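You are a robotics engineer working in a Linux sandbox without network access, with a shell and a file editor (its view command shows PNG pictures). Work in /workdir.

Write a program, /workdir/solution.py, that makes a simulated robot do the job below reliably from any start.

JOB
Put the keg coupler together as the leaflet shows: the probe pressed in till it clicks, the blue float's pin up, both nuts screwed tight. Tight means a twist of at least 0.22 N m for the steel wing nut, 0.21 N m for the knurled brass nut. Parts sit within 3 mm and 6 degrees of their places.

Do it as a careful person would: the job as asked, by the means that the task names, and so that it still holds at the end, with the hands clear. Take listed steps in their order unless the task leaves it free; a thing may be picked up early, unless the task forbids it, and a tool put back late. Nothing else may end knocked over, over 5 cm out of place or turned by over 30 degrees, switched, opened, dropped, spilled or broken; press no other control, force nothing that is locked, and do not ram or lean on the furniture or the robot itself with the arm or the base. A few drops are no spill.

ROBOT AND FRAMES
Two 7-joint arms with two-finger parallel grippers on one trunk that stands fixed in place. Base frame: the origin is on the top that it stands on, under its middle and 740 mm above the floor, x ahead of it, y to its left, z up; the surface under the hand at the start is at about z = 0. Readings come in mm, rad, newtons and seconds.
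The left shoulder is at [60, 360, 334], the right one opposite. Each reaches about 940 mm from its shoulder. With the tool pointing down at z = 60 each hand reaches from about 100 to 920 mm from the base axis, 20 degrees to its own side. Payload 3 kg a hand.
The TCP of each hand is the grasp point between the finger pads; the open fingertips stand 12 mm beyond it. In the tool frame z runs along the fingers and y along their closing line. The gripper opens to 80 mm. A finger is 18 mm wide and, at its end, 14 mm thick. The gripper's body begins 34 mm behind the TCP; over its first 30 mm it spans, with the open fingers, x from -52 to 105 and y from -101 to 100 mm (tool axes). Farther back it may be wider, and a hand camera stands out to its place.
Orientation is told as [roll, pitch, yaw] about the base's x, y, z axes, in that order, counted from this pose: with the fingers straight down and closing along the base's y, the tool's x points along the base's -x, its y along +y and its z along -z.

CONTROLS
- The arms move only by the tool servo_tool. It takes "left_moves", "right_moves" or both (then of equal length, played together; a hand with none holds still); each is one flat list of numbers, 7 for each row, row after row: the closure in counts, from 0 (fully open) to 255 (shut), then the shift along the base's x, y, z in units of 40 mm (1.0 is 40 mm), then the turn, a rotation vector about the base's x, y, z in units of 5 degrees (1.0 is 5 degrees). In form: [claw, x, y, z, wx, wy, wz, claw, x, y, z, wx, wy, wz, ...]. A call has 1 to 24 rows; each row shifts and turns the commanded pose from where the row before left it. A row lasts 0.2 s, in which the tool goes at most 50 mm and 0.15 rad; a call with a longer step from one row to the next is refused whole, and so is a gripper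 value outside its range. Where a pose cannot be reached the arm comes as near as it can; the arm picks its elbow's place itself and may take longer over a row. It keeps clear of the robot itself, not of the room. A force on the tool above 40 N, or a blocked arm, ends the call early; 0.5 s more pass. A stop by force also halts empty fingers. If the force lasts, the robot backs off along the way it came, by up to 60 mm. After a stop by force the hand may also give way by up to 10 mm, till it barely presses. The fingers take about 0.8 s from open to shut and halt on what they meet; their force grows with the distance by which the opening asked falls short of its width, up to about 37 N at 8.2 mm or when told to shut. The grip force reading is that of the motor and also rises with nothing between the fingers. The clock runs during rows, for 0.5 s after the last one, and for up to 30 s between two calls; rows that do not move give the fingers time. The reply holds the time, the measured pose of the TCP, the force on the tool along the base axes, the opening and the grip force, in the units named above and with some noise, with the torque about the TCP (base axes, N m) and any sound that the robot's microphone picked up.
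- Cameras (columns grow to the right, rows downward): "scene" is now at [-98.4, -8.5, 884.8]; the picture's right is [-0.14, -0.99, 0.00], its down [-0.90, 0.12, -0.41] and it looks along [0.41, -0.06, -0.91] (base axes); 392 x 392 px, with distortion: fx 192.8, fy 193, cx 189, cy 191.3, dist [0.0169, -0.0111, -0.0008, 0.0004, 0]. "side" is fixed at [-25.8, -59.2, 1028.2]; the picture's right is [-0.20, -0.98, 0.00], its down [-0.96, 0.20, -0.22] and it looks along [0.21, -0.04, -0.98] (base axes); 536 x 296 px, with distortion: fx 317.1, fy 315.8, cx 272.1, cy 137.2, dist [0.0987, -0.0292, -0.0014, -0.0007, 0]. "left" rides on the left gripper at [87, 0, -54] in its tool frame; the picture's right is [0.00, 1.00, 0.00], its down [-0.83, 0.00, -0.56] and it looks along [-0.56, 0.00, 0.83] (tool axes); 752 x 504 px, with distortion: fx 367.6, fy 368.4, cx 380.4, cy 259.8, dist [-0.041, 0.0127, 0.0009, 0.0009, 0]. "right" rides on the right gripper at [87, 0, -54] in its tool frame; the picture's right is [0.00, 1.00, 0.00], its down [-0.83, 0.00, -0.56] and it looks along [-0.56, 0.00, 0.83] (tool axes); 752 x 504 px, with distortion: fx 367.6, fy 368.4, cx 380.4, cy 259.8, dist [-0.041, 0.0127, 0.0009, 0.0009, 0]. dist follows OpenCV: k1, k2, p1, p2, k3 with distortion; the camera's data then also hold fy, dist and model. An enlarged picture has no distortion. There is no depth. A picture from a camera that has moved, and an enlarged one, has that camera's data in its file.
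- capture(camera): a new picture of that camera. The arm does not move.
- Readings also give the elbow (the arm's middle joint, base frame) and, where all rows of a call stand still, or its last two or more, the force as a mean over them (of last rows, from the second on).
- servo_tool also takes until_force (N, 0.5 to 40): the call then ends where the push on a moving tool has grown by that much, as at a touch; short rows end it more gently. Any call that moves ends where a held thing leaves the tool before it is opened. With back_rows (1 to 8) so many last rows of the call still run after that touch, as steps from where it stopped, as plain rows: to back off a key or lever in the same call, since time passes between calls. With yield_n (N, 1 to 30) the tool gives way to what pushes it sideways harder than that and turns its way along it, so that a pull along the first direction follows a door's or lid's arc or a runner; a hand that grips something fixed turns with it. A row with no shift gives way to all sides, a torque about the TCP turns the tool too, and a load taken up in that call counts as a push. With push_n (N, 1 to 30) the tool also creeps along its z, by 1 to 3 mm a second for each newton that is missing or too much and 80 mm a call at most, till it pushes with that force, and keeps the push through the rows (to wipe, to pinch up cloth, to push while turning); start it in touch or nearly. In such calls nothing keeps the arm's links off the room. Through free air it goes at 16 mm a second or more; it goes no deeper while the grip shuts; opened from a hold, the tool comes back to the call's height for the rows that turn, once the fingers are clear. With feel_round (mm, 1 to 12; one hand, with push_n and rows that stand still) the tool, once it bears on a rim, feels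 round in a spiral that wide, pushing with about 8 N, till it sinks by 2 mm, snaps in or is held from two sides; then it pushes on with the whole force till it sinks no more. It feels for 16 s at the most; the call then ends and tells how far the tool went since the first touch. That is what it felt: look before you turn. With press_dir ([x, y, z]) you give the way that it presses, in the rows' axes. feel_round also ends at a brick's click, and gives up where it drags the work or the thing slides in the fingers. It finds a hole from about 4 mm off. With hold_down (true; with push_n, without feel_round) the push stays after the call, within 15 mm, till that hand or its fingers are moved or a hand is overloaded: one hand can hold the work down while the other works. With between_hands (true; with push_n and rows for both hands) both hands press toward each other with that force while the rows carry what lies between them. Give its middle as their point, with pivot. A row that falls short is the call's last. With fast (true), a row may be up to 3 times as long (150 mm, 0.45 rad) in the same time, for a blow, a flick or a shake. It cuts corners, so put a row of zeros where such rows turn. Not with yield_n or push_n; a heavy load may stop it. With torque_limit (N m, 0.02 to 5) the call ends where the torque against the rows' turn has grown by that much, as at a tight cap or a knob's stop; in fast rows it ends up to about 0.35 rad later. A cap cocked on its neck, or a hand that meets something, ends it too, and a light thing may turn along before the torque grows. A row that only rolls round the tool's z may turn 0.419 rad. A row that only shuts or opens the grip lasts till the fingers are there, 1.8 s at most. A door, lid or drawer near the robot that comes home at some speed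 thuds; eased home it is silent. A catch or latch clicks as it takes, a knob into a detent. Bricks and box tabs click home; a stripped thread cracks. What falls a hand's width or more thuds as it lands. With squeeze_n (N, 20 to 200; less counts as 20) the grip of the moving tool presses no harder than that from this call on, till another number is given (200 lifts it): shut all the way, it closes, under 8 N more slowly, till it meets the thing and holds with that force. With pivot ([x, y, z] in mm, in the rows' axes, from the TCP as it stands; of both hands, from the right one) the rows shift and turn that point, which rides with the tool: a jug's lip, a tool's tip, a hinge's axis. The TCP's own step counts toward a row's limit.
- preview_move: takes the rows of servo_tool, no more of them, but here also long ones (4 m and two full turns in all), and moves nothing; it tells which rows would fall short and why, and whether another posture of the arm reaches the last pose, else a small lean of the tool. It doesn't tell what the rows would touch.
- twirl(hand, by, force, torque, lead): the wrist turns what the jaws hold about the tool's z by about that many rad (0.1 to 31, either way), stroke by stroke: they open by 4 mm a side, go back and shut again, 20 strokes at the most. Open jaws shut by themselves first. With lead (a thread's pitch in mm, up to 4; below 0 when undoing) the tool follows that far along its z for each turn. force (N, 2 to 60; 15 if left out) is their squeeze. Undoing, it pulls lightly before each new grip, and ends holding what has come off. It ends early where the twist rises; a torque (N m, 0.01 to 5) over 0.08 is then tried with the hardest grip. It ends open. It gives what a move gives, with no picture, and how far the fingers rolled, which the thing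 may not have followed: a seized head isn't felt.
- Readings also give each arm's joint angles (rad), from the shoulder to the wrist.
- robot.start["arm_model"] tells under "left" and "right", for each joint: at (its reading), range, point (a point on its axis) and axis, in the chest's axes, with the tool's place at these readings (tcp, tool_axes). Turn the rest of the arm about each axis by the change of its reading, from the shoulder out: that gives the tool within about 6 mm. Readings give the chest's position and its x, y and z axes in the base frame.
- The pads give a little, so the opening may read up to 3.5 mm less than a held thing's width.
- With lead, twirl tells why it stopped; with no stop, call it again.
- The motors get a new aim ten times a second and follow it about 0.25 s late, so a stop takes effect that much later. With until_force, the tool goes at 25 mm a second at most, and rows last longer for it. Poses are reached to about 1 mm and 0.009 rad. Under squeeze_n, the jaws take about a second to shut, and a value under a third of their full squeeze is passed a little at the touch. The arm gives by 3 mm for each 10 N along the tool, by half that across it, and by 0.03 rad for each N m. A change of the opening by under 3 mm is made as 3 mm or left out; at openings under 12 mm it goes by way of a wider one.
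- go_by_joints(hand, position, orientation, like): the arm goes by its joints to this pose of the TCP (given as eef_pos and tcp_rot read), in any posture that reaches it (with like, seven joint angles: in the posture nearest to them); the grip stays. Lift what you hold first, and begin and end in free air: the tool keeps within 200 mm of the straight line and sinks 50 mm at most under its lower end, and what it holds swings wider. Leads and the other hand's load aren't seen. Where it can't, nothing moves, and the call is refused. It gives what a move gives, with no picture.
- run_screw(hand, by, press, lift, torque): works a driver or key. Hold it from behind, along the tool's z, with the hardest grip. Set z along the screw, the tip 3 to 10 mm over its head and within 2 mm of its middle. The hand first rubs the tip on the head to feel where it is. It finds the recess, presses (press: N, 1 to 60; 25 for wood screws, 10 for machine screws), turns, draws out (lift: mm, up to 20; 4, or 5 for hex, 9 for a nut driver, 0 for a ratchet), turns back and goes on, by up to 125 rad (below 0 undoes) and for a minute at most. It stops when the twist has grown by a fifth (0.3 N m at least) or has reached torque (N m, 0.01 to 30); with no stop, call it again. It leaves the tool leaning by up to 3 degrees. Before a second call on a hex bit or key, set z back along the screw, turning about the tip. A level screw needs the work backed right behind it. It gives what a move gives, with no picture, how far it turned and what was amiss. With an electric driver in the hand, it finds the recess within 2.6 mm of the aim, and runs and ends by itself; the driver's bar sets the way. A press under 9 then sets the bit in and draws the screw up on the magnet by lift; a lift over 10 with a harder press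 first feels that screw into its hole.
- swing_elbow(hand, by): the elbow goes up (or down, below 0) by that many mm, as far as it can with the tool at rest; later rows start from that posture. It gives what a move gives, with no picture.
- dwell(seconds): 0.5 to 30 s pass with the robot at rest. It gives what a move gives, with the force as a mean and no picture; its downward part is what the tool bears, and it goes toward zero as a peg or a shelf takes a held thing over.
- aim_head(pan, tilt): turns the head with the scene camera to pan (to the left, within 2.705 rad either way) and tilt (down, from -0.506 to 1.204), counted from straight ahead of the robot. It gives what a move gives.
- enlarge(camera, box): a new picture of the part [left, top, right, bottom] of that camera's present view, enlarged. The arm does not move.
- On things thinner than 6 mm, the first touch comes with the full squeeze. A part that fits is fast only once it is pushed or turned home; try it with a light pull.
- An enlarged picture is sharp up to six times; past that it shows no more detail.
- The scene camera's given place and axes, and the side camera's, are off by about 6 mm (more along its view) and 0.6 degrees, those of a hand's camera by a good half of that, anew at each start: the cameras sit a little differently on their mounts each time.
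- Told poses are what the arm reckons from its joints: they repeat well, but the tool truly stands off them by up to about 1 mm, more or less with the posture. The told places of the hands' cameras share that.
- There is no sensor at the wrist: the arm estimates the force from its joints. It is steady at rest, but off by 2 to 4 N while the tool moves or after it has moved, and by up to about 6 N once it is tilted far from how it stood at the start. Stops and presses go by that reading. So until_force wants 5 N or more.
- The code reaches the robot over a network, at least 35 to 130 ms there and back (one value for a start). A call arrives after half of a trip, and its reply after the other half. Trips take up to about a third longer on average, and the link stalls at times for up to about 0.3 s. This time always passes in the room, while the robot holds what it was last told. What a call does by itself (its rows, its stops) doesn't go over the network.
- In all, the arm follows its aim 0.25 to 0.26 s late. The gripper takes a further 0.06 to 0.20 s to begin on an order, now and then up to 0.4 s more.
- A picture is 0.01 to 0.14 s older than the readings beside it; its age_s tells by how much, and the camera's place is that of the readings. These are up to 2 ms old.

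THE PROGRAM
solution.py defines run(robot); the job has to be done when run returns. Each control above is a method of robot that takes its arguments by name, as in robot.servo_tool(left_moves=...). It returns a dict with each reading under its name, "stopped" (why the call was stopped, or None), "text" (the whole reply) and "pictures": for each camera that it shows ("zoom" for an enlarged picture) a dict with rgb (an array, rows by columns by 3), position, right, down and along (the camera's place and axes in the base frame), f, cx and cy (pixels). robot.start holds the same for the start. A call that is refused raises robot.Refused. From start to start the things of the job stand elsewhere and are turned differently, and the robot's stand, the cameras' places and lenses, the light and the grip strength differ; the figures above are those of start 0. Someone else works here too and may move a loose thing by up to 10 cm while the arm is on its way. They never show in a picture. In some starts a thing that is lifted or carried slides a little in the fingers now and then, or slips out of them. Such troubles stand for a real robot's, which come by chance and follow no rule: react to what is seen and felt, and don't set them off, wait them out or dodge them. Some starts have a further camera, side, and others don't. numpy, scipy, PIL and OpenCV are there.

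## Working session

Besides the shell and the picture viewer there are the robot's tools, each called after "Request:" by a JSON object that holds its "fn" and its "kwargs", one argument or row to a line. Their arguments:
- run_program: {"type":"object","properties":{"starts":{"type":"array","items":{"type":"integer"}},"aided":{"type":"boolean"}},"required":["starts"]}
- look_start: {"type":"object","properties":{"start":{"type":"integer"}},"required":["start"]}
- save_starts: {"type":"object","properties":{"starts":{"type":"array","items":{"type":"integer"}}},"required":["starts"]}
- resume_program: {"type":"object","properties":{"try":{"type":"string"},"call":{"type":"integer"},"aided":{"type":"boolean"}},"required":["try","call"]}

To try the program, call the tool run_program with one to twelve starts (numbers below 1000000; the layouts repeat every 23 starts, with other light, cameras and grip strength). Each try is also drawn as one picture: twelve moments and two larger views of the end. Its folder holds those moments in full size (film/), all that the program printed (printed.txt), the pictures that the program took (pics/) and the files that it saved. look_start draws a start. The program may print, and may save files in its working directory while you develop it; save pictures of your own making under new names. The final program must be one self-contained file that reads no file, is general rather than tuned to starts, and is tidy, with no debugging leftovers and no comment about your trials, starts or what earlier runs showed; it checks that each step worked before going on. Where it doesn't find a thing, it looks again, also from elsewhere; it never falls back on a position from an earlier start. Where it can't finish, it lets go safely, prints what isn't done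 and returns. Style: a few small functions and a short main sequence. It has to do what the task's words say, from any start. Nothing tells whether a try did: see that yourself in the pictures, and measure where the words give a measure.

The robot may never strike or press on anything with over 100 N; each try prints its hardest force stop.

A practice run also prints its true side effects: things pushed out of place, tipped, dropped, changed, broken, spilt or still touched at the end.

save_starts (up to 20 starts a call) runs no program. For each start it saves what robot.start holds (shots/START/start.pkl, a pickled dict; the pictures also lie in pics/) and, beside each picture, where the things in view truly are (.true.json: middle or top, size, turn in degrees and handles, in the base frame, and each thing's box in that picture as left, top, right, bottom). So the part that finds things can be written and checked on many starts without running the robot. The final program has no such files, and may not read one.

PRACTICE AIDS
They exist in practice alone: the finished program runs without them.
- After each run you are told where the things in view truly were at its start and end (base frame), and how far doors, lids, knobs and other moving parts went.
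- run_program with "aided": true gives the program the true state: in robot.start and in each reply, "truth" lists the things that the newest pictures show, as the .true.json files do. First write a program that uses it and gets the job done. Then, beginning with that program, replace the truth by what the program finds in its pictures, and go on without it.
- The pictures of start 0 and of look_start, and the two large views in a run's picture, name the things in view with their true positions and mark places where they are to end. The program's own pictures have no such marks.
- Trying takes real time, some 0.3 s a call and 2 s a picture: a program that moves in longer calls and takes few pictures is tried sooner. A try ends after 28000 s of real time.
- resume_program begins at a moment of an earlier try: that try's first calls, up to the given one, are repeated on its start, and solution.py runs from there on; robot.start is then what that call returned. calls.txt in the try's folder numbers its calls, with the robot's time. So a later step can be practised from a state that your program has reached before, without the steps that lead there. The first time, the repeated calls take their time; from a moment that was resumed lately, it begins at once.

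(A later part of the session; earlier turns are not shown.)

```bash
cd /workdir/dev; cat p2b.py p3.py
```

```text
# ---------------------------------------------------------------- the things

GREY, BLUE, RED, BRASS = (0.06, 0.05, 0.14), (-0.2, -0.33, 0.19), (0.9, 0.08, 0.25), (0.25, 0.65, 0.2)


class Part(Shape):
    """A part to be fitted. It rests at one of its tilts, or upright in a holder with its foot at the socket height.

    Holds are the places on its axis where it can be gripped, as (height, width, cost); depth tells how far past the
    TCP such a place comes to lie. Once the part is fitted only its crown shows, from the sunk height up.
    """

    def __init__(self, name, profile, holds, depth, tilts, socket=None, sunk=0, soft=False, **looks):
        super().__init__(profile, **looks)
        self.name, self.holds, self.depth, self.tilts, self.socket, self.soft = name, holds, depth, tilts, socket, soft
        if sunk:
            self.crown = Shape(np.maximum(profile, [0, sunk]), colour=self.colour)

    def resting(self, tilt):
        """Poses on the table at this tilt, with the middle over the origin."""
        r, z = self.profile.T
        T = pose(rotation=turn([0, 1, 0], tilt))
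        T = shifted(T, -self.middle(T) * [1, 1, 0] - (z * T[2, 2] - r * T[0, 2]).min() * UP)
        count = 1 if self.round and tilt % 180 == 0 else 12 + int(self.length / 2.5)
        return [turned(T, yaw, 0 * UP) for yaw in np.arange(count) * 360 / count]


def box(x, y, z, middle=(0, 0)):
    return [(middle[0] + x * a, middle[1] + y * b, z) for a, b in ((1, 1), (-1, 1), (-1, -1), (1, -1), (1, 1))]


def circle(radius, centre):
    return spokes(np.linspace(0, 2 * np.pi, 25)) * radius + centre


def slab(low, high, radius):
    """Balls that fill a level rectangle."""
    inner = [np.linspace(a + radius, b - radius, int((b - a) / 7)) for a, b in zip(low[:2], high)]
    return np.pad(lattice(*inner, low[2:]), [(0, 0), (0, 1)], constant_values=radius)


def finger_covers(width):
    pad = corners([[-9, width / 2, -6.5], [9, width / 2 + 14.5, 11]])
    shank = np.vstack([corners([[-10, 8, -8], [10, 15, -6]]), corners([[-11, 22, -34], [11, 32, -34]])]) + [0, width / 2, 0]
    return [part * [1, side, 1] for part in (pad, shank) for side in (1, -1)]


FINGER_EDGES = np.array([
    [[7, 0.5, 10.3], [7, 7.8, 10.52]], [[8.85, 9.49, 4], [8.85, 9.47, -6]], [[9.05, 14.22, 4], [8.95, 14.37, -6]],
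    [[9.27, 17.15, -9.23], [10.4, 24.41, -21.76]], [[7.7, 8.04, -6.65], [-7.8, 8.04, -6.65]],
    [[-9.11, 8.85, -7.95], [-9.6, 12.62, -14.55]], [[-9, 0.42, -5.93], [-9, 7.21, -6.12]],
    [[-8.67, 0.02, -1.5], [-8.7, 0.08, -6]]])
PROBE = Part("steel probe",
             [(0, 8), (4, 8), (4, 0), (8.5, 0), (10, 1.5), (10, 56), (14, 56), (14, 62), (11, 62), (11.1, 83.4), (10.1, 84),
              (9.6, 82.8), (9.6, 81.7), (7, 81.7), (6.3, 80.8), (6.3, 60), (0, 60)],
             holds=[(73, 22, 0), (81, 22, 2), (59, 28, 3), (45, 20, 7), (33, 20, 8), (21, 20, 9), (9, 20, 10)],
             depth=3, tilts=(86, 0), sunk=56, rings=[(10.1, z) for z in (13, 15, 39, 41)], colour=GREY, step=1.2)
FLOAT = Part("blue float", [(0, 0), (4, 0), (5.7, 2.7), (5.7, 19), (3.2, 23.1), (3.2, 26), (0, 26)],
             holds=[(16, 11.4, 0), (8, 11.4, 9)], depth=5, tilts=(0, 90), sunk=23, colour=BLUE)
SEAL = Part("black seal", [(5.3, 0), (9, 0), (9, 5), (5.3, 5), (4.5, 4.2), (4.5, 0.8), (5.3, 0)],
            holds=[(2.5, 18, 0)], depth=11.6, tilts=(0,), socket=25, soft=True, colour=GREY)
STEEL_TAIL = Part("steel hose tail",
                  [(3, 0), (4, 0), (4, 3.9), (9.8, 3.9), (9.8, 6.9), (4.4, 6.9), (4.4, 23), (5, 23), (4.1, 30), (5, 30),
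                   (4.1, 37), (5, 37), (4.1, 44), (3, 44), (3, 0)],
                  holds=[(30, 10, 0), (38, 10, 2), (5, 19.6, 9)], depth=3, tilts=(98, 180), socket=21, sunk=3.9, colour=GREY)
WING_NUT = Part("steel wing nut",
                [(11.5, 0.6), (15, 0.6), (15, 16.5), (14, 17.5), (5.6, 17.5), (5.6, 14.8), (11.5, 14.8), (11.5, 0.6)],
                holds=[(11, 30, 0)], depth=7, tilts=(0, 180),
                lines=[[(x * a, 2.2 * b, z) for x, z in ((15.5, 16.5), (23.5, 20.5), (27, 20.5), (28.4, 18), (26.6, 6.3),
                                                         (22.3, 4.6), (15.5, 3))] for a in (1, -1) for b in (1, -1)],
                balls=[column([-26, 0, z], [26, 0, z], 2.5, 4) for z in (7, 12, 18)], colour=GREY)
VALVE = Part("red valve",
             [(0, 0), (2.5, 0), (5.8, 7), (5.8, 15), (9.5, 15), (9.5, 20), (5.2, 20), (4.5, 19.4), (4.5, 13), (0, 13)],
             holds=[(17.5, 19, 0), (9, 11.6, 9)], depth=9, tilts=(0, 180, 65), sunk=15, soft=True, colour=RED)
BRASS_TAIL = Part("brass hose tail",
                  [(2.6, 0), (4, 0), (4, 4), (9.8, 4), (9.8, 7), (4, 7), (4, 16.5), (4.6, 16.5), (3.7, 23.5), (4.6, 23.5),
                   (3.7, 30.5), (4.6, 30.5), (3.7, 37.5), (2.6, 37.5), (2.6, 0)],
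                  holds=[(25, 9.2, 0), (32, 9.2, 2), (5, 19.6, 9)], depth=3, tilts=(100, 180), socket=21, sunk=4, colour=BRASS)
BRASS_NUT = Part("knurled brass nut",
                 [(11.5, 0.6), (15.5, 0.6), (15.5, 18.5), (14.5, 19.5), (5.2, 19.5), (5.2, 16.8), (11.5, 16.8), (11.5, 0.6)],
                 holds=[(12, 31, 0)], depth=7, tilts=(0, 180, 90), colour=BRASS)
PARTS = [PROBE, FLOAT, SEAL, STEEL_TAIL, WING_NUT, VALVE, BRASS_TAIL, BRASS_NUT]
BORE = Shape([(10.5, 74), (19, 74), (19, 94.3), (17.5, 96), (11.5, 96), (10.5, 94.6), (10.5, 74)], colour=GREY)
PORT = Shape([(6.3, 66), (12.6, 66), (12.6, 72), (10.8, 72), (10.8, 88.5), (10.2, 90), (7.4, 90), (6.3, 89), (6.3, 66)], colour=GREY)
Seat = namedtuple("Seat", "socket base height home", defaults=(None,))    # heights of the foot: put in, and made fast
SEATS = {PROBE: Seat(BORE, BORE, 41.5, 40), FLOAT: Seat(BORE, PROBE, 90), SEAL: Seat(BORE, PROBE, 122),
         STEEL_TAIL: Seat(BORE, SEAL, 123), WING_NUT: Seat(BORE, STEEL_TAIL, 121, 115.5), VALVE: Seat(PORT, PORT, 75),
         BRASS_TAIL: Seat(PORT, VALVE, 91), BRASS_NUT: Seat(PORT, BRASS_TAIL, 87.5, 82)}
COUPLER = Shape([(0, 8), (33, 8), (33, 30), (19, 40), (19, 94.8), (17.8, 96), (11.6, 96), (10.5, 95), (10.5, 60), (0, 60)],
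                lines=[box(58, 80, 8, (0, -4)), circle(10.2, (0, -60, 90)), circle(6.8, (0, -60, 90))],
                balls=[slab([-58, -84, 5], [58, 76, 5], 3), column([0, 45, 81], [0, 108, 74], 11.5, 6),
                       column([0, -20, 52], [0, -60, 52], 10, 6), column([0, -60, 52], [0, -60, 79], 12.5, 4),
                       column([-20, 0, 62], [-48, 0, 62], 11, 6),
                       *[column([x, 25, 78], end, 6, 5) for x in (-23, 23) for end in ([x, -13, 82], [0, 42, 81])]],
                colour=GREY, core=np.array(box(45, 65, 8)[:4] * 3), step=2)
HOLDERS = [Shape(lines=[box(75, 25, 14)], balls=[slab([-75, -25, 12], [75, 25, 12], 2), slab([-75, -25, 5], [75, 25, 5], 2)],
                 colour=GREY, core=np.vstack([box(x, 16, 14)[:4] for x in (60, 35, 10)]), step=2) for _ in range(2)]
POST = Shape([(0, 0), (21, 0), (21, 300), (0, 300)], lines=[box(34, 35, 0)],
             balls=[column([0, 0, 0], [0, 0, 900], 25)], colour=GREY, step=4)
LEAFLET = Shape(lines=[[(56, -210, 265), (-93, -210, 1), (-93, 210, 1), (56, 210, 265)]],
                balls=[column([-83, y, 0], [66, y, 260], 14) for y in range(-200, 201, 20)],
                colour=GREY, core=lattice([-82], np.linspace(-190, 190, 12), [20]), step=5)

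# ---------------------------------------------------------------- arms

CAMERA_MOUNT = pose([87, 0, -54], np.array([[0, 1, 0], [-0.8267, 0, -0.5626], [-0.5626, 0, 0.8267]]).T)
HAND_BOXES = np.array([                       # low and high corners in the tool frame
    [[-21, -103, -135], [21, 103, -34]],      # body
    [[-52, -17, -85], [-21, 17, -45]],        # box on its back
    [[70, -16, -84], [108, 16, -47]],         # camera
    [[21, -6, -100], [70, 6, -72]],           # camera arm
    [[-45, -45, -290], [45, 45, -98]],        # wrist
    [[-25, -92, -175], [25, 92, -135]]], float)
FINGER_BOXES = np.array([[[-9, -1, -12], [9, 16, 9.5]], [[-6.5, -1, 9], [6.5, 16, 12]],
                         [[-11, 4, -34], [11, 27, -12]]], float)
MAST = np.vstack([column([0, 0, 70], [-170, 0, 850], 25, 25), column([-70, 0, 20], [0, 0, 20], 60, 35),
                  *[column([-30, y, 75], [58, y, 75], 22) for y in (-12, 12)]])
SIDE_WALL, BACK_WALL = 520, 700


def hand_boxes(width):
    finger = FINGER_BOXES + [0, width / 2, 0]
    return np.concatenate([finger, np.sort(finger * [1, -1, 1], axis=1), HAND_BOXES])


def box_gaps(boxes, balls):
    """The least gap between boxes and balls."""
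    outside = np.maximum(np.maximum(boxes[:, 0] - balls[:, None, :3], balls[:, None, :3] - boxes[:, 1]), 0)
    return (np.sqrt(np.einsum("ijk,ijk->ij", outside, outside)) - balls[:, 3:]).min(initial=60)


def hand_gaps(tools, width, balls, load=()):
    """For each tool pose, the least gap between the hand with its load and the balls, the table or the wall."""
    boxes, gaps = np.array([*hand_boxes(width), *load]), []
    middle, half = boxes.mean(1), np.ptp(boxes, axis=1) / 2
    for T in tools:
        local = np.c_[(balls[:, :3] - T[:3, 3]) @ T[:3, :3], balls[:, 3]]
        near = (np.abs(local[:, :3] - [28, 0, -115]) - local[:, 3:] < [140, 135, 225]).all(1)
        table = T[2, 3] + middle @ T[2, :3] - half @ np.abs(T[2, :3])
        wall = SIDE_WALL - T[1, 3] - middle @ T[1, :3] - half @ np.abs(T[1, :3])
        gaps.append(min(box_gaps(boxes, local[near]), wall.min(), table[6:].min(), 6 * table[:6].min() + 8))
    return np.array(gaps)


class Chain:
    """Kinematics of one arm, for many postures at once."""

    def __init__(self, model, chest):
        self.rest, self.axes = np.array(model["at"]), unit(np.array(model["axis"]))
        self.points = np.array(model["point"]) + chest
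        self.low, self.high = (np.array(model["range"]) + [0.1, -0.1]).T
        axes = Rotation.from_matrix(np.array(model["tool_axes"]).T).as_matrix()
        self.tool = pose(np.array(model["tcp"]) + chest, axes)

    def forward(self, q):
        """Tool poses, and the joints' places and axes."""
        T, points, axes = np.tile(np.eye(4), (len(q), 1, 1)), [], []
        for point, axis, angle in zip(self.points, self.axes, (q - self.rest).T):
            points.append(T[:, :3, :3] @ point + T[:, :3, 3])
            axes.append(T[:, :3, :3] @ axis)
            T[:, :3, :3] = T[:, :3, :3] @ Rotation.from_rotvec(np.outer(angle, axis)).as_matrix()
            T[:, :3, 3] = points[-1] - T[:, :3, :3] @ point
        return T @ self.tool, np.stack(points, 1), np.stack(axes, 1)

    def inverse(self, tools, q, steps=30):
        """Postures near q for these tool poses, and whether they reach them."""
        for _ in range(steps):
            T, points, axes = self.forward(q)
            spin = Rotation.from_matrix(tools[:, :3, :3] @ T[:, :3, :3].transpose(0, 2, 1)).as_rotvec()
            error = np.c_[(tools - T)[:, :3, 3] / 300, spin]
            J = np.concatenate([np.cross(axes, T[:, None, :3, 3] - points) / 300, axes], 2)
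            J *= np.where((q <= self.low) | (q >= self.high), 0.3, 1.0)[..., None]
            step = (J @ np.linalg.solve(J.transpose(0, 2, 1) @ J + 0.002 * np.eye(6), error[..., None]))[..., 0]
            q = np.clip(q + step / np.maximum(1, 2 * np.abs(step).max(1, keepdims=True)), self.low, self.high)
        return q, np.linalg.norm(error, axis=1) < 0.004

    def strain(self, q):
        """A cost for postures near the joints' limits, or with a straight wrist or twisted arm."""
        room = np.minimum(q - self.low, self.high - q)
        return (np.maximum(0.4 - room, 0).sum(1) + np.maximum(0.4 - np.abs(q[:, 5]), 0)) * 3 + (q[:, [2, 4]] ** 2).sum(1) * 0.3

    def links(self, q):
        """Balls that cover the arm from the shoulder to the wrist."""
        _, points, axes = self.forward(q)
        shoulder, upper, elbow, wrist, hand = (points[:, j] for j in (1, 2, 3, 5, 6))
        balls = [(shoulder + (upper - shoulder) * t, 72) for t in (0.6, 1.0)]
        balls += [(elbow + axes[:, 3] * s, 65) for s in (-50, 50)]
        balls += [(elbow + (wrist - elbow) * t, 70) for t in (0.25, 0.5)]
        balls += [(elbow + (wrist - elbow) * t + axes[:, 5] * s, 52) for t in (0.75, 1.0) for s in (-65, 0, 65)]
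        balls += [(hand, 50)]
        return np.stack([np.c_[centre, np.full(len(q), radius)] for centre, radius in balls], 1)

    def link_gaps(self, q, balls):
        links = self.links(q)
        gaps = [(cdist(arm[:, :3], balls[:, :3]) - arm[:, 3:] - balls[:, 3]).min() for arm in links]
        walls = np.minimum([BACK_WALL, SIDE_WALL] - links[..., :2], links[..., 2:3]) - links[..., 3:]
        return np.minimum(gaps, walls.min((1, 2)))


class Hand:
    """One arm with its gripper and camera."""

    def __init__(self, robot, name):
        self.robot, self.name, self.side = robot, name, 1 if name == "left" else -1
        self.chain = Chain(robot.start["arm_model"][name], np.array(robot.start["chest position"]))
        self.foot = column([60, 360 * self.side, 0], [60, 360 * self.side, 330], 75, 55)
        self.lens, self.mount = robot.start["pictures"].get(name), CAMERA_MOUNT
        self.opening, self.part, self.grip, self.bias, self.refuge = 80, None, None, None, None
        self.read(robot.start)

    def read(self, reply):
        angles = Rotation.from_euler("xyz", reply[self.name + "_tcp_rot"]).as_matrix()
        self.tool = pose(reply[self.name + "_eef_pos"], angles @ pointing(0))
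        self.q = np.array(reply[self.name + "_joint angles"])
        self.width, self.text = reply[self.name + "_width"], reply["text"]
        self.twist = -np.dot(reply[self.name + "_moment"], self.tool[:3, 2])
        return reply["stopped"]

    def holds(self):
        return self.width > self.opening + 0.5

    def load(self):
        """The box round the held part, if there is one."""
        if self.part is None:
            return []
        balls = self.part.solid(self.grip)
        return [[(balls[:, :3] - balls[:, 3:]).min(0), (balls[:, :3] + balls[:, 3:]).max(0)]]

    def body(self):
        """The whole arm as balls, for the other arm to keep clear of."""
        hand = apply(self.tool, [[0, y, z] for y in (-70, 0, 70) for z in (-20, -90)] + [[80, 0, -65]])
        return np.vstack([self.foot, self.chain.links(self.q[None])[0], np.c_[hand, np.full(len(hand), 55)]])

    def servo(self, target=None, step=30, rests=0, **limits):
        """Straight move in rows of at most step mm, then rows that stand still; tells if a given limit ended it."""
        claw, rows = 255 * (1 - self.opening / 80), []
        if target is not None:
            shift = target[:3, 3] - self.tool[:3, 3]
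            spin = Rotation.from_matrix(target[:3, :3] @ self.tool[:3, :3].T).as_rotvec(degrees=True)
            count = int(min(24 - rests, 1 + max(np.linalg.norm(shift) / step, np.linalg.norm(spin) / 7)))
            rows = [claw, *shift / 40 / count, *spin / 5 / count] * count
        rows += [claw, 0, 0, 0, 0, 0, 0] * rests
        stopped = self.read(self.robot.servo_tool(**{self.name + "_moves": [float(v) for v in rows]}, **limits))
        if stopped and "asked" not in stopped:
            raise Trouble(stopped)
        return bool(stopped)

    def withdraw(self):
        """Leaves a narrow place the way the hand came in."""
        if self.refuge is not None and np.linalg.norm(self.refuge - self.tool[:3, 3]) > 4:
            self.servo(pose(self.refuge, self.tool[:3, :3]), step=10, rests=1)

    def open(self, width):
        self.opening = width
        self.servo(rests=2)

    def picture(self, box=None):
        if box is None:
            return self.robot.capture(camera=self.name)["pictures"][self.name]
        return self.robot.enlarge(camera=self.name, box=[int(v) for v in box])["pictures"]["zoom"]

    def look(self, point=None, radius=0):
        """A view from the hand: the whole picture, or an enlarged one of a ball round a point."""
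        camera, box, lens = self.tool @ self.mount, None, self.lens
        if point is not None:
            x, y, z = apply(np.linalg.inv(camera), point)
            half = np.clip(1.1 * lens["f"] * radius / z, 42, 250) * np.array([1.5, 1])
            centre = np.clip([lens["cx"] + lens["f"] * x / z, lens["cy"] + lens["f"] * y / z], half, [752, 504] - half)
            box = [*centre - half, *centre + half]
        return View(self.picture(box), camera, [apply(self.tool, cover) for cover in finger_covers(self.width)])

    def calibrate(self):
        """Finds how the camera really sits on the hand, from the edges of the open fingers."""
        views = [View(self.picture(box), CAMERA_MOUNT) for box in ([20, 336, 271, 504], [490, 336, 741, 504])]
        finger = FINGER_EDGES + [0, self.width / 2, 0]
        fingers, across = Shape(lines=[*finger, *finger * [1, -1, 1]], step=0.7), np.arange(-8, 8.1, 0.5)
        starts = [pose(CAMERA_MOUNT[:3, 2] * along) for along in np.arange(-9, 9.1, 1.5)]
        starts = search(fingers, starts, lattice(across, across, [0]) @ CAMERA_MOUNT[:3, :3].T, views, 0.5)
        T, score = best_fit(fingers, starts[:3], views, np.diag([3, 3, 3, 0.005, 0.005, 0.005]))
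        if score > 0.6:
            self.mount = np.linalg.inv(T) @ CAMERA_MOUNT

    def postures(self, tools, balls):
        """For each tool pose the best posture and its cost, which is infinite where there is none."""
        seeds = [[self.side * a, b, self.side * c, 2.3, 0, 1.0, d] for a, b, c in
                 ((0.5, 0.2, 0), (0, 0.2, 0.7), (1.1, 0.2, -0.6), (0, -0.5, 0.8), (0.9, -0.6, 0), (0.3, -0.9, 1.2))
                 for d in (-2.2, 0.6)]
        seeds = np.array(seeds) * [self.side, 1, self.side, 1, 1, 1, 1]
        q, reached = self.chain.inverse(np.repeat(tools, len(seeds), 0), np.tile(seeds, (len(tools), 1)))
        gaps = np.full(len(q), -1.0)
        if reached.any():
            gaps[reached] = self.chain.link_gaps(q[reached], balls)
        cost = self.chain.strain(q) + np.maximum(60 - gaps, 0) / 12 + np.linalg.norm(q - self.q, axis=1) / 4
        cost = np.where(gaps > 5, cost, np.inf).reshape(len(tools), -1)
        return q.reshape(len(tools), -1, 7)[np.arange(len(tools)), cost.argmin(1)], cost.min(1)

    def route(self, goal, balls):
        """Postures that lead to the goal through free air; ways are grown from both ends till two meet."""
        def gaps(q):
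            tools = self.chain.forward(q)[0]
            return np.minimum(hand_gaps(tools, self.width, around, load), self.chain.link_gaps(q, balls)), tools[:, 2, 3]

        def free(a, b):
            for count in (4, 2 + int(np.abs(b - a).max() * 20)):
                q = np.linspace(a, b, count)
                room, heights = gaps(q)
                needed = (end_gaps - 1 + 40 * np.abs(q[:, None] - ends).max(2)).min(1, initial=30)
                if (room < needed).any() or heights.min() < end_heights.min() - 10:
                    return False
            return True

        around, ends, load = np.vstack([balls, self.foot]), np.array([self.q, goal]), self.load()
        (end_gaps, end_heights), trees = gaps(ends), ([[self.q]], [[goal]])
        if free(*ends):
            return [goal]
        for spread in np.linspace(0.15, 0.9, 600):
            via = self.q + (goal - self.q) * RANDOM.random() + spread * RANDOM.normal(size=7)
            via, met = np.clip(via, self.chain.low, self.chain.high), []
            for tree in trees:
                way = min(tree, key=lambda way: np.linalg.norm(way[-1] - via) + len(way) / 2)
                if free(way[-1], via):
                    tree.append(way + [via])
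                    met.append(way)
            if len(met) == 2:
                return [*met[0][1:], via, *met[1][::-1]]
        raise Trouble("no free way for the %s arm" % self.name)

    def travel(self, target, goal, balls):
        """Goes by the joints to a tool pose in the given posture."""
        stops, self.refuge = [self.q], None
        for q in self.route(goal, balls):
            stops += list(np.linspace(stops[-1], q, 2 + int(np.abs(q - stops[-1])[:6].max() / 0.9))[1:])
        for q, T in zip(stops[1:], [*self.chain.forward(np.array(stops))[0][1:-1], target]):
            angles = Rotation.from_matrix(T[:3, :3] @ pointing(0).T).as_euler("xyz")
            if self.read(self.robot.go_by_joints(hand=self.name, position=T[:3, 3].tolist(),
                                                 orientation=angles.tolist(), like=q.tolist())):
                raise Trouble("the %s arm was stopped on its way" % self.name)
        self.refuge = target[:3, 3]
```

```bash
cd /workdir/dev; cat p4.py
```

```text
# ---------------------------------------------------------------- the bench

Way = namedtuple("Way", "cost tools width thickness turn", defaults=(0, 0))
LEAN_COST = [-1, -0.6, -0.05, 0.05, 0.95, 1], [40, 14, 10, 3, 2, 0]    # by the cosine of the angle between fingers and part


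def aimed(point, distance, rotation):
    """The tool pose from which the camera looks at a point."""
    camera = pose(rotation=rotation) @ CAMERA_MOUNT
    return pose(point - camera[:3, 2] * distance - camera[:3, 3], rotation)


class Bench:
    """Both hands, and where the things are."""

    def __init__(self, robot):
        self.robot, self.hands = robot, [Hand(robot, "left"), Hand(robot, "right")]
        self.places, self.fitted = {}, []
        self.outlooks = cycle([(0, 0), (70, -30), (-60, 60), (80, 80), (-60, -30)])

    def other(self, hand):
        return self.hands[hand is self.hands[0]]

    def things(self, *without):
        return np.vstack([MAST, *(shape.solid(T) for shape, T in self.places.items() if shape not in without)])

    def plan(self, hands, ways, *without):
        """Of these ways the best that one of the hands can go: the cost, hand, way and first posture."""
        things, ways, best = self.things(*without), sorted(ways, key=lambda way: way.cost), (np.inf, None, None, None)
        balls = np.vstack([things, *(hand.foot for hand in self.hands)])
        for batch in (ways[k:k + 40] for k in range(0, len(ways), 40)):
            batch = [way for way in batch if way.cost + 4 < best[0] and hand_gaps(way.tools[-1:], way.width, balls) > 0.5]
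            for hand in hands if batch else ():
                gaps = np.array([hand_gaps(way.tools, way.width, balls) for way in batch])
                tools, room = np.array([way.tools for way in batch]), np.vstack([things, self.other(hand).foot])
                first, costs = hand.postures(tools[:, 0], room)
                q = first
                costs += [way.cost for way in batch] + np.maximum(25 - gaps[:, 0], 0) / 5
                costs += np.interp(gaps.min(1), [0.5, 1, 3, 6, 15], [99, 12, 5, 2, 0])
                for later in tools[:, 1:].transpose(1, 0, 2, 3):
                    q, reached = hand.chain.inverse(later, q, 10)
                    costs += np.where(reached & (hand.chain.link_gaps(q, room) > 3), hand.chain.strain(q) / 4, np.inf)
                if costs.min() < min(best[0], 99):
                    best = costs.min(), hand, batch[costs.argmin()], first[costs.argmin()]
        return best

    def go(self, hand, target, posture=None):
        balls = np.vstack([self.things(), self.other(hand).body()])
        if posture is None:
            (posture,), (cost,) = hand.postures(target[None], balls)
            if cost == np.inf:
                raise Trouble("the %s arm has no posture for a pose" % hand.name)
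        hand.travel(target, posture, balls)

    def park(self, hand):
        target = pose([260, 360 * hand.side, 460], pointing(-45 * hand.side))
        if np.abs(hand.tool - target).max() > 5:
            self.go(hand, target)

    def approach(self, plan):
        """Brings the planned hand to the beginning of its way."""
        _, hand, way, posture = plan
        if hand is None:
            raise Trouble("there is no room for a hand")
        self.park(self.other(hand))
        if hand.part is None:
            hand.open(way.width)
        self.go(hand, way.tools[0], posture)
        hand.servo(way.tools[0], rests=1)
        return hand, way

    def prepare(self):
        for hand in self.hands:
            x, y, z = hand.tool[:3, 3]
            if x > 500 and y * hand.side > 50:
                hand.servo(shifted(hand.tool, [0, 70 * hand.side, max(0, 340 - z)]))
            hand.servo(pose([330, hand.tool[1, 3], 370], pointing(0)), step=45)

    def survey(self):
        """Looks over the table with both hands, from another place each time, and finds all that is not fitted yet."""
        x, y = next(self.outlooks)
        for hand in self.hands:
            hand.open(80)
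            self.go(hand, pose([330, (170 + y) * hand.side, 370], pointing(0)))
        pictures = [(hand, hand.tool, hand.picture()) for hand in self.hands]
        for hand in self.hands:
            self.go(hand, aimed([260 + x, (150 + y) * hand.side, 0], 420, pointing(0, 34)))
            if hand.mount is CAMERA_MOUNT:
                hand.calibrate()
        if any(hand.mount is CAMERA_MOUNT for hand in self.hands):
            raise Trouble("a camera does not show its fingers clearly")
        views = [View(picture, tool @ hand.mount, [apply(tool, cover) for cover in finger_covers(80)])
                 for hand, tool, picture in pictures] + [hand.look() for hand in self.hands]
        self.find_fixtures(Overview(views, (-20, -430), (620, 400), 2.5))
        overview = Overview(views, (-20, -430), (620, 400))
        for part in PARTS:
            if part not in self.fitted:
                self.find_part(part, overview)
        if BORE not in self.places:
            self.find_sockets()

    def find_fixtures(self, overview):
        def settle(shape, guesses):
            self.places[shape] = best_fit(shape, guesses, overview.views, np.diag([5, 5, 0.5, 0, 0, 0.1]), 4)[0]

        def rests(yaws, x=0):
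            return [pose([x, 0, 0], turn(UP, yaw)) for yaw in yaws]

        behind = lattice(np.arange(-150, 151, 7), np.arange(-400, 401, 7), [0])
        settle(LEAFLET, search(LEAFLET, rests(range(-24, 25, 2), 560), behind, overview.views[:2], 7)[:8])
        if COUPLER not in self.places:
            settle(POST, search(POST, rests([0], 560), behind, overview.views[:2], 7))
            settle(COUPLER, overview.guesses(COUPLER, rests(range(0, 360, 4)), 5))
        free = True
        for holder in HOLDERS:
            settle(holder, overview.guesses(holder, rests(range(0, 180, 4)), 5, free))
            free = overview.outside(self.places[holder], 95, 45)

    def guesses(self, part, overview):
        """Groups of poses at which a part may be, the likeliest group first."""
        places = self.places
        if part.socket:
            yield [places[holder] @ pose([x, 0, part.socket]) for holder in HOLDERS for x in (-50, 0, 50)]
        free = overview.outside(places[LEAFLET], 105, 215) & overview.outside(places[POST], 42, 42)
        free &= overview.outside(places[COUPLER], *((40, 125) if part.colour is GREY else (30, 30)))
        for holder in HOLDERS:
            free &= overview.outside(places[holder], 78, 28)
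        for tilt in part.tilts:
            yield overview.guesses(part, part.resting(tilt), 3, free)
        rest = part.resting(part.tilts[0])[0]
        yield [places[COUPLER] @ shifted(rest, p) for p in lattice([-60, -30, 30, 60], np.arange(-75, 76, 30), [0])]

    def floor(self, point):
        """The height of what a thing rests on at this point: the coupler's plate or the table."""
        return 8.0 * (np.abs(apply(np.linalg.inv(self.places[COUPLER]), point)[:2] - [0, -4]) < [58, 80]).all()

    def find_part(self, part, overview):
        self.places.pop(part, None)
        span = 6 + part.length / 7
        for guesses in self.guesses(part, overview):
            found = [locate(part, shifted(T, self.floor(part.middle(T)) * UP), overview.views, span) for T in guesses]
            for T, _ in sorted(found, key=lambda found: -found[1])[:2]:
                shown = [view.shows(apply(T, part.core)).mean() - np.linalg.norm(view.eye - T[:3, 3]) / 1000
                         for view in overview.views[-2:]]
                view = self.hands[np.argmax(shown)].look(part.middle(T), part.size + 4 + span)
                T, score = locate(part, T, [view], span / 2)
                if score > 0.4:
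                    self.places[part] = T
                    return

    def ways_to_take(self, part, scatter=0):
        """Ways to come down on a part and grip it; a lying part may be gripped askew, which turns it."""
        T, ways = self.places[part], []
        upright = abs(T[2, 2]) > 0.95
        heading = np.degrees(np.arctan2(*T[1::-1, 0 if upright else 2]))
        turns = product(range(0, 360, 9), [0]) if upright else product([0, 180], [0, 15, -15, 30, -30])
        for (yaw, skew), pitch, (height, thickness, cost) in product(turns, range(-60, 61, 10), part.holds):
            swing, lean, aside, back = scatter * RANDOM.uniform([-5, -5, -4, 0], [5, 5, 4, 2])
            point, skew = apply(T, height * UP), skew + swing * (not upright)
            tool = pose(point, pointing(heading + yaw + skew + swing * upright, pitch + lean)) @ pose([aside, 0, -part.depth - back])
            rise = max(self.floor(point) + 1.5 - apply(tool, lattice([-7.5, 7.5], [0], [12]))[:, 2].min(), 0)
            tool = shifted(tool, rise * UP)
            grip = np.linalg.inv(tool) @ turned(T, skew, point)
            cost += np.interp(-grip[2, 2], *LEAN_COST) - min(grip[0, 2], 0) * 2 + abs(skew) / 6 + abs(pitch) / 30
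            cost += (rise + abs(aside)) / 2 + back + 0.3 * RANDOM.random()
            if rise < 7 and box_gaps(hand_boxes(thickness + 4), part.solid(grip)) > 0:
                tools = [tool @ pose(-distance * UP) for distance in (55, 25, 0)]
                ways += [Way(cost + 14 / spare, tools, thickness + spare + abs(skew) / 2, thickness, skew)
                         for spare in ((7, 4) if scatter else (14, 7))]
        return ways

    def plan_to_take(self, part):
        plan = self.plan(self.hands, self.ways_to_take(part), part)
        if plan[0] > 13:
            ways = [way for _ in range(8) for way in self.ways_to_take(part, 1)]
            plan = min(plan, self.plan(self.hands, ways, part), key=lambda plan: plan[0])
        return plan

    def ways_to_put(self, hand, seat):
        """Ways to lower the held part into its seat as far as the fingers allow, if that is far enough to guide it."""
        part, base = hand.part, SEATS[hand.part].base
        tools = [seat @ pose(rotation=turn(UP, yaw)) @ np.linalg.inv(hand.grip) for yaw in range(0, 360, 10)]
        entry, balls = self.places[base][2, 3] + base.length - seat[2, 3], base.solid(self.places[base])
        for short in np.arange(0, max(entry - part.length / 5, 3), 0.5):
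            if hand_gaps([shifted(tools[0], short * UP)], hand.width + 2, balls) > 0:
                rises = entry + (20 if part is PROBE else 40), (entry + short) / 2 + 6, short + 3
                return [Way(0.3 * RANDOM.random(), [shifted(tool, up * UP) for up in rises], hand.width + 10) for tool in tools]
        return []

    def ways_to_lay(self, hand):
        """Ways to lay the held part on a free spot of the table, as near as can be to a tilt at which it rests."""
        part, things, ways = hand.part, self.things(), []
        spots = lattice(np.arange(200, 441, 20), np.arange(-240, 301, 20), [0])
        room = (cdist(spots[:, :2], things[:, :2]) - things[:, 3]).min(1)
        far = np.linalg.norm(spots - [330, 100 * hand.side, 0], axis=1)
        for spot, yaw, pitch in product(spots[np.argsort(far / 10 - np.minimum(room, 120))[:3]], range(0, 360, 20), range(-60, 61, 3)):
            T = pose(rotation=pointing(yaw, pitch)) @ hand.grip
            balls = np.vstack([part.solid(T), np.pad(apply(T @ np.linalg.inv(hand.grip), lattice([-8, 8], [0], [12])), [(0, 0), (0, 1)])])
            tool = pose(spot - part.middle(T) * [1, 1, 0] + (0.5 - (balls[:, 2] - balls[:, 3]).min()) * UP, pointing(yaw, pitch))
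            cost = min(abs(tilt_of(T) - tilt) / 2 + k for k, tilt in enumerate(part.tilts) if tilt < 180)
            ways.append(Way(cost + 0.3 * RANDOM.random(), [shifted(tool, 50 * UP), tool], hand.width + 14))
        return ways

    def examine(self, hand, shape, T, margin):
        """Views of a thing from where the hand is and, where there is room, from there with the wrist turned."""
        start, balls, target = hand.tool, np.vstack([self.things(), hand.foot]), (shape.middle(T), shape.size + margin)
        views = [hand.look(*target)]
        for degrees in np.array([70, -70, 45, -45]) * -np.sign(hand.q[6] + 0.8):
            sweep = [start @ pose(rotation=turn(-UP, part * degrees)) for part in (0.3, 0.7, 1)]
            reachable = hand.chain.low[6] < hand.q[6] + np.radians(degrees) < hand.chain.high[6]
            if reachable and hand_gaps(sweep, hand.width, balls, hand.load()).min() > 8:
                hand.servo(sweep[-1], rests=1)
                views.append(hand.look(*target))
                hand.servo(start, rests=1)
                break
        return views

    def inspect(self, shape, T):
        """Views of a thing on the coupler, from an empty hand right above it."""
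        above = [*T[:2, 3], max(T[2, 3] + shape.length + 35, 155)]
        hand, _ = self.approach(self.plan(self.hands, [Way(0, [pose(above, pointing(yaw))], 50) for yaw in range(0, 360, 20)]))
        return self.examine(hand, shape, T, 8)

    def find_sockets(self):
        """Measures the coupler's two openings from near by."""
        for socket, y in ((PORT, -60), (BORE, 0)):
            guess = self.places[COUPLER] @ pose([0, y, 0])
            T, score = locate(socket, guess, self.inspect(socket, guess), 6)
            if score < 0.2:
                del self.places[COUPLER]
                raise Trouble("the coupler is not where it seemed to be")
            self.places[socket] = pose([*socket.middle(T)[:2], 0])
        x, y = self.places[BORE][:2, 3] - self.places[PORT][:2, 3]
        self.places[COUPLER] = self.places[BORE] @ pose(rotation=turn(UP, np.degrees(np.arctan2(-x, y))))
```

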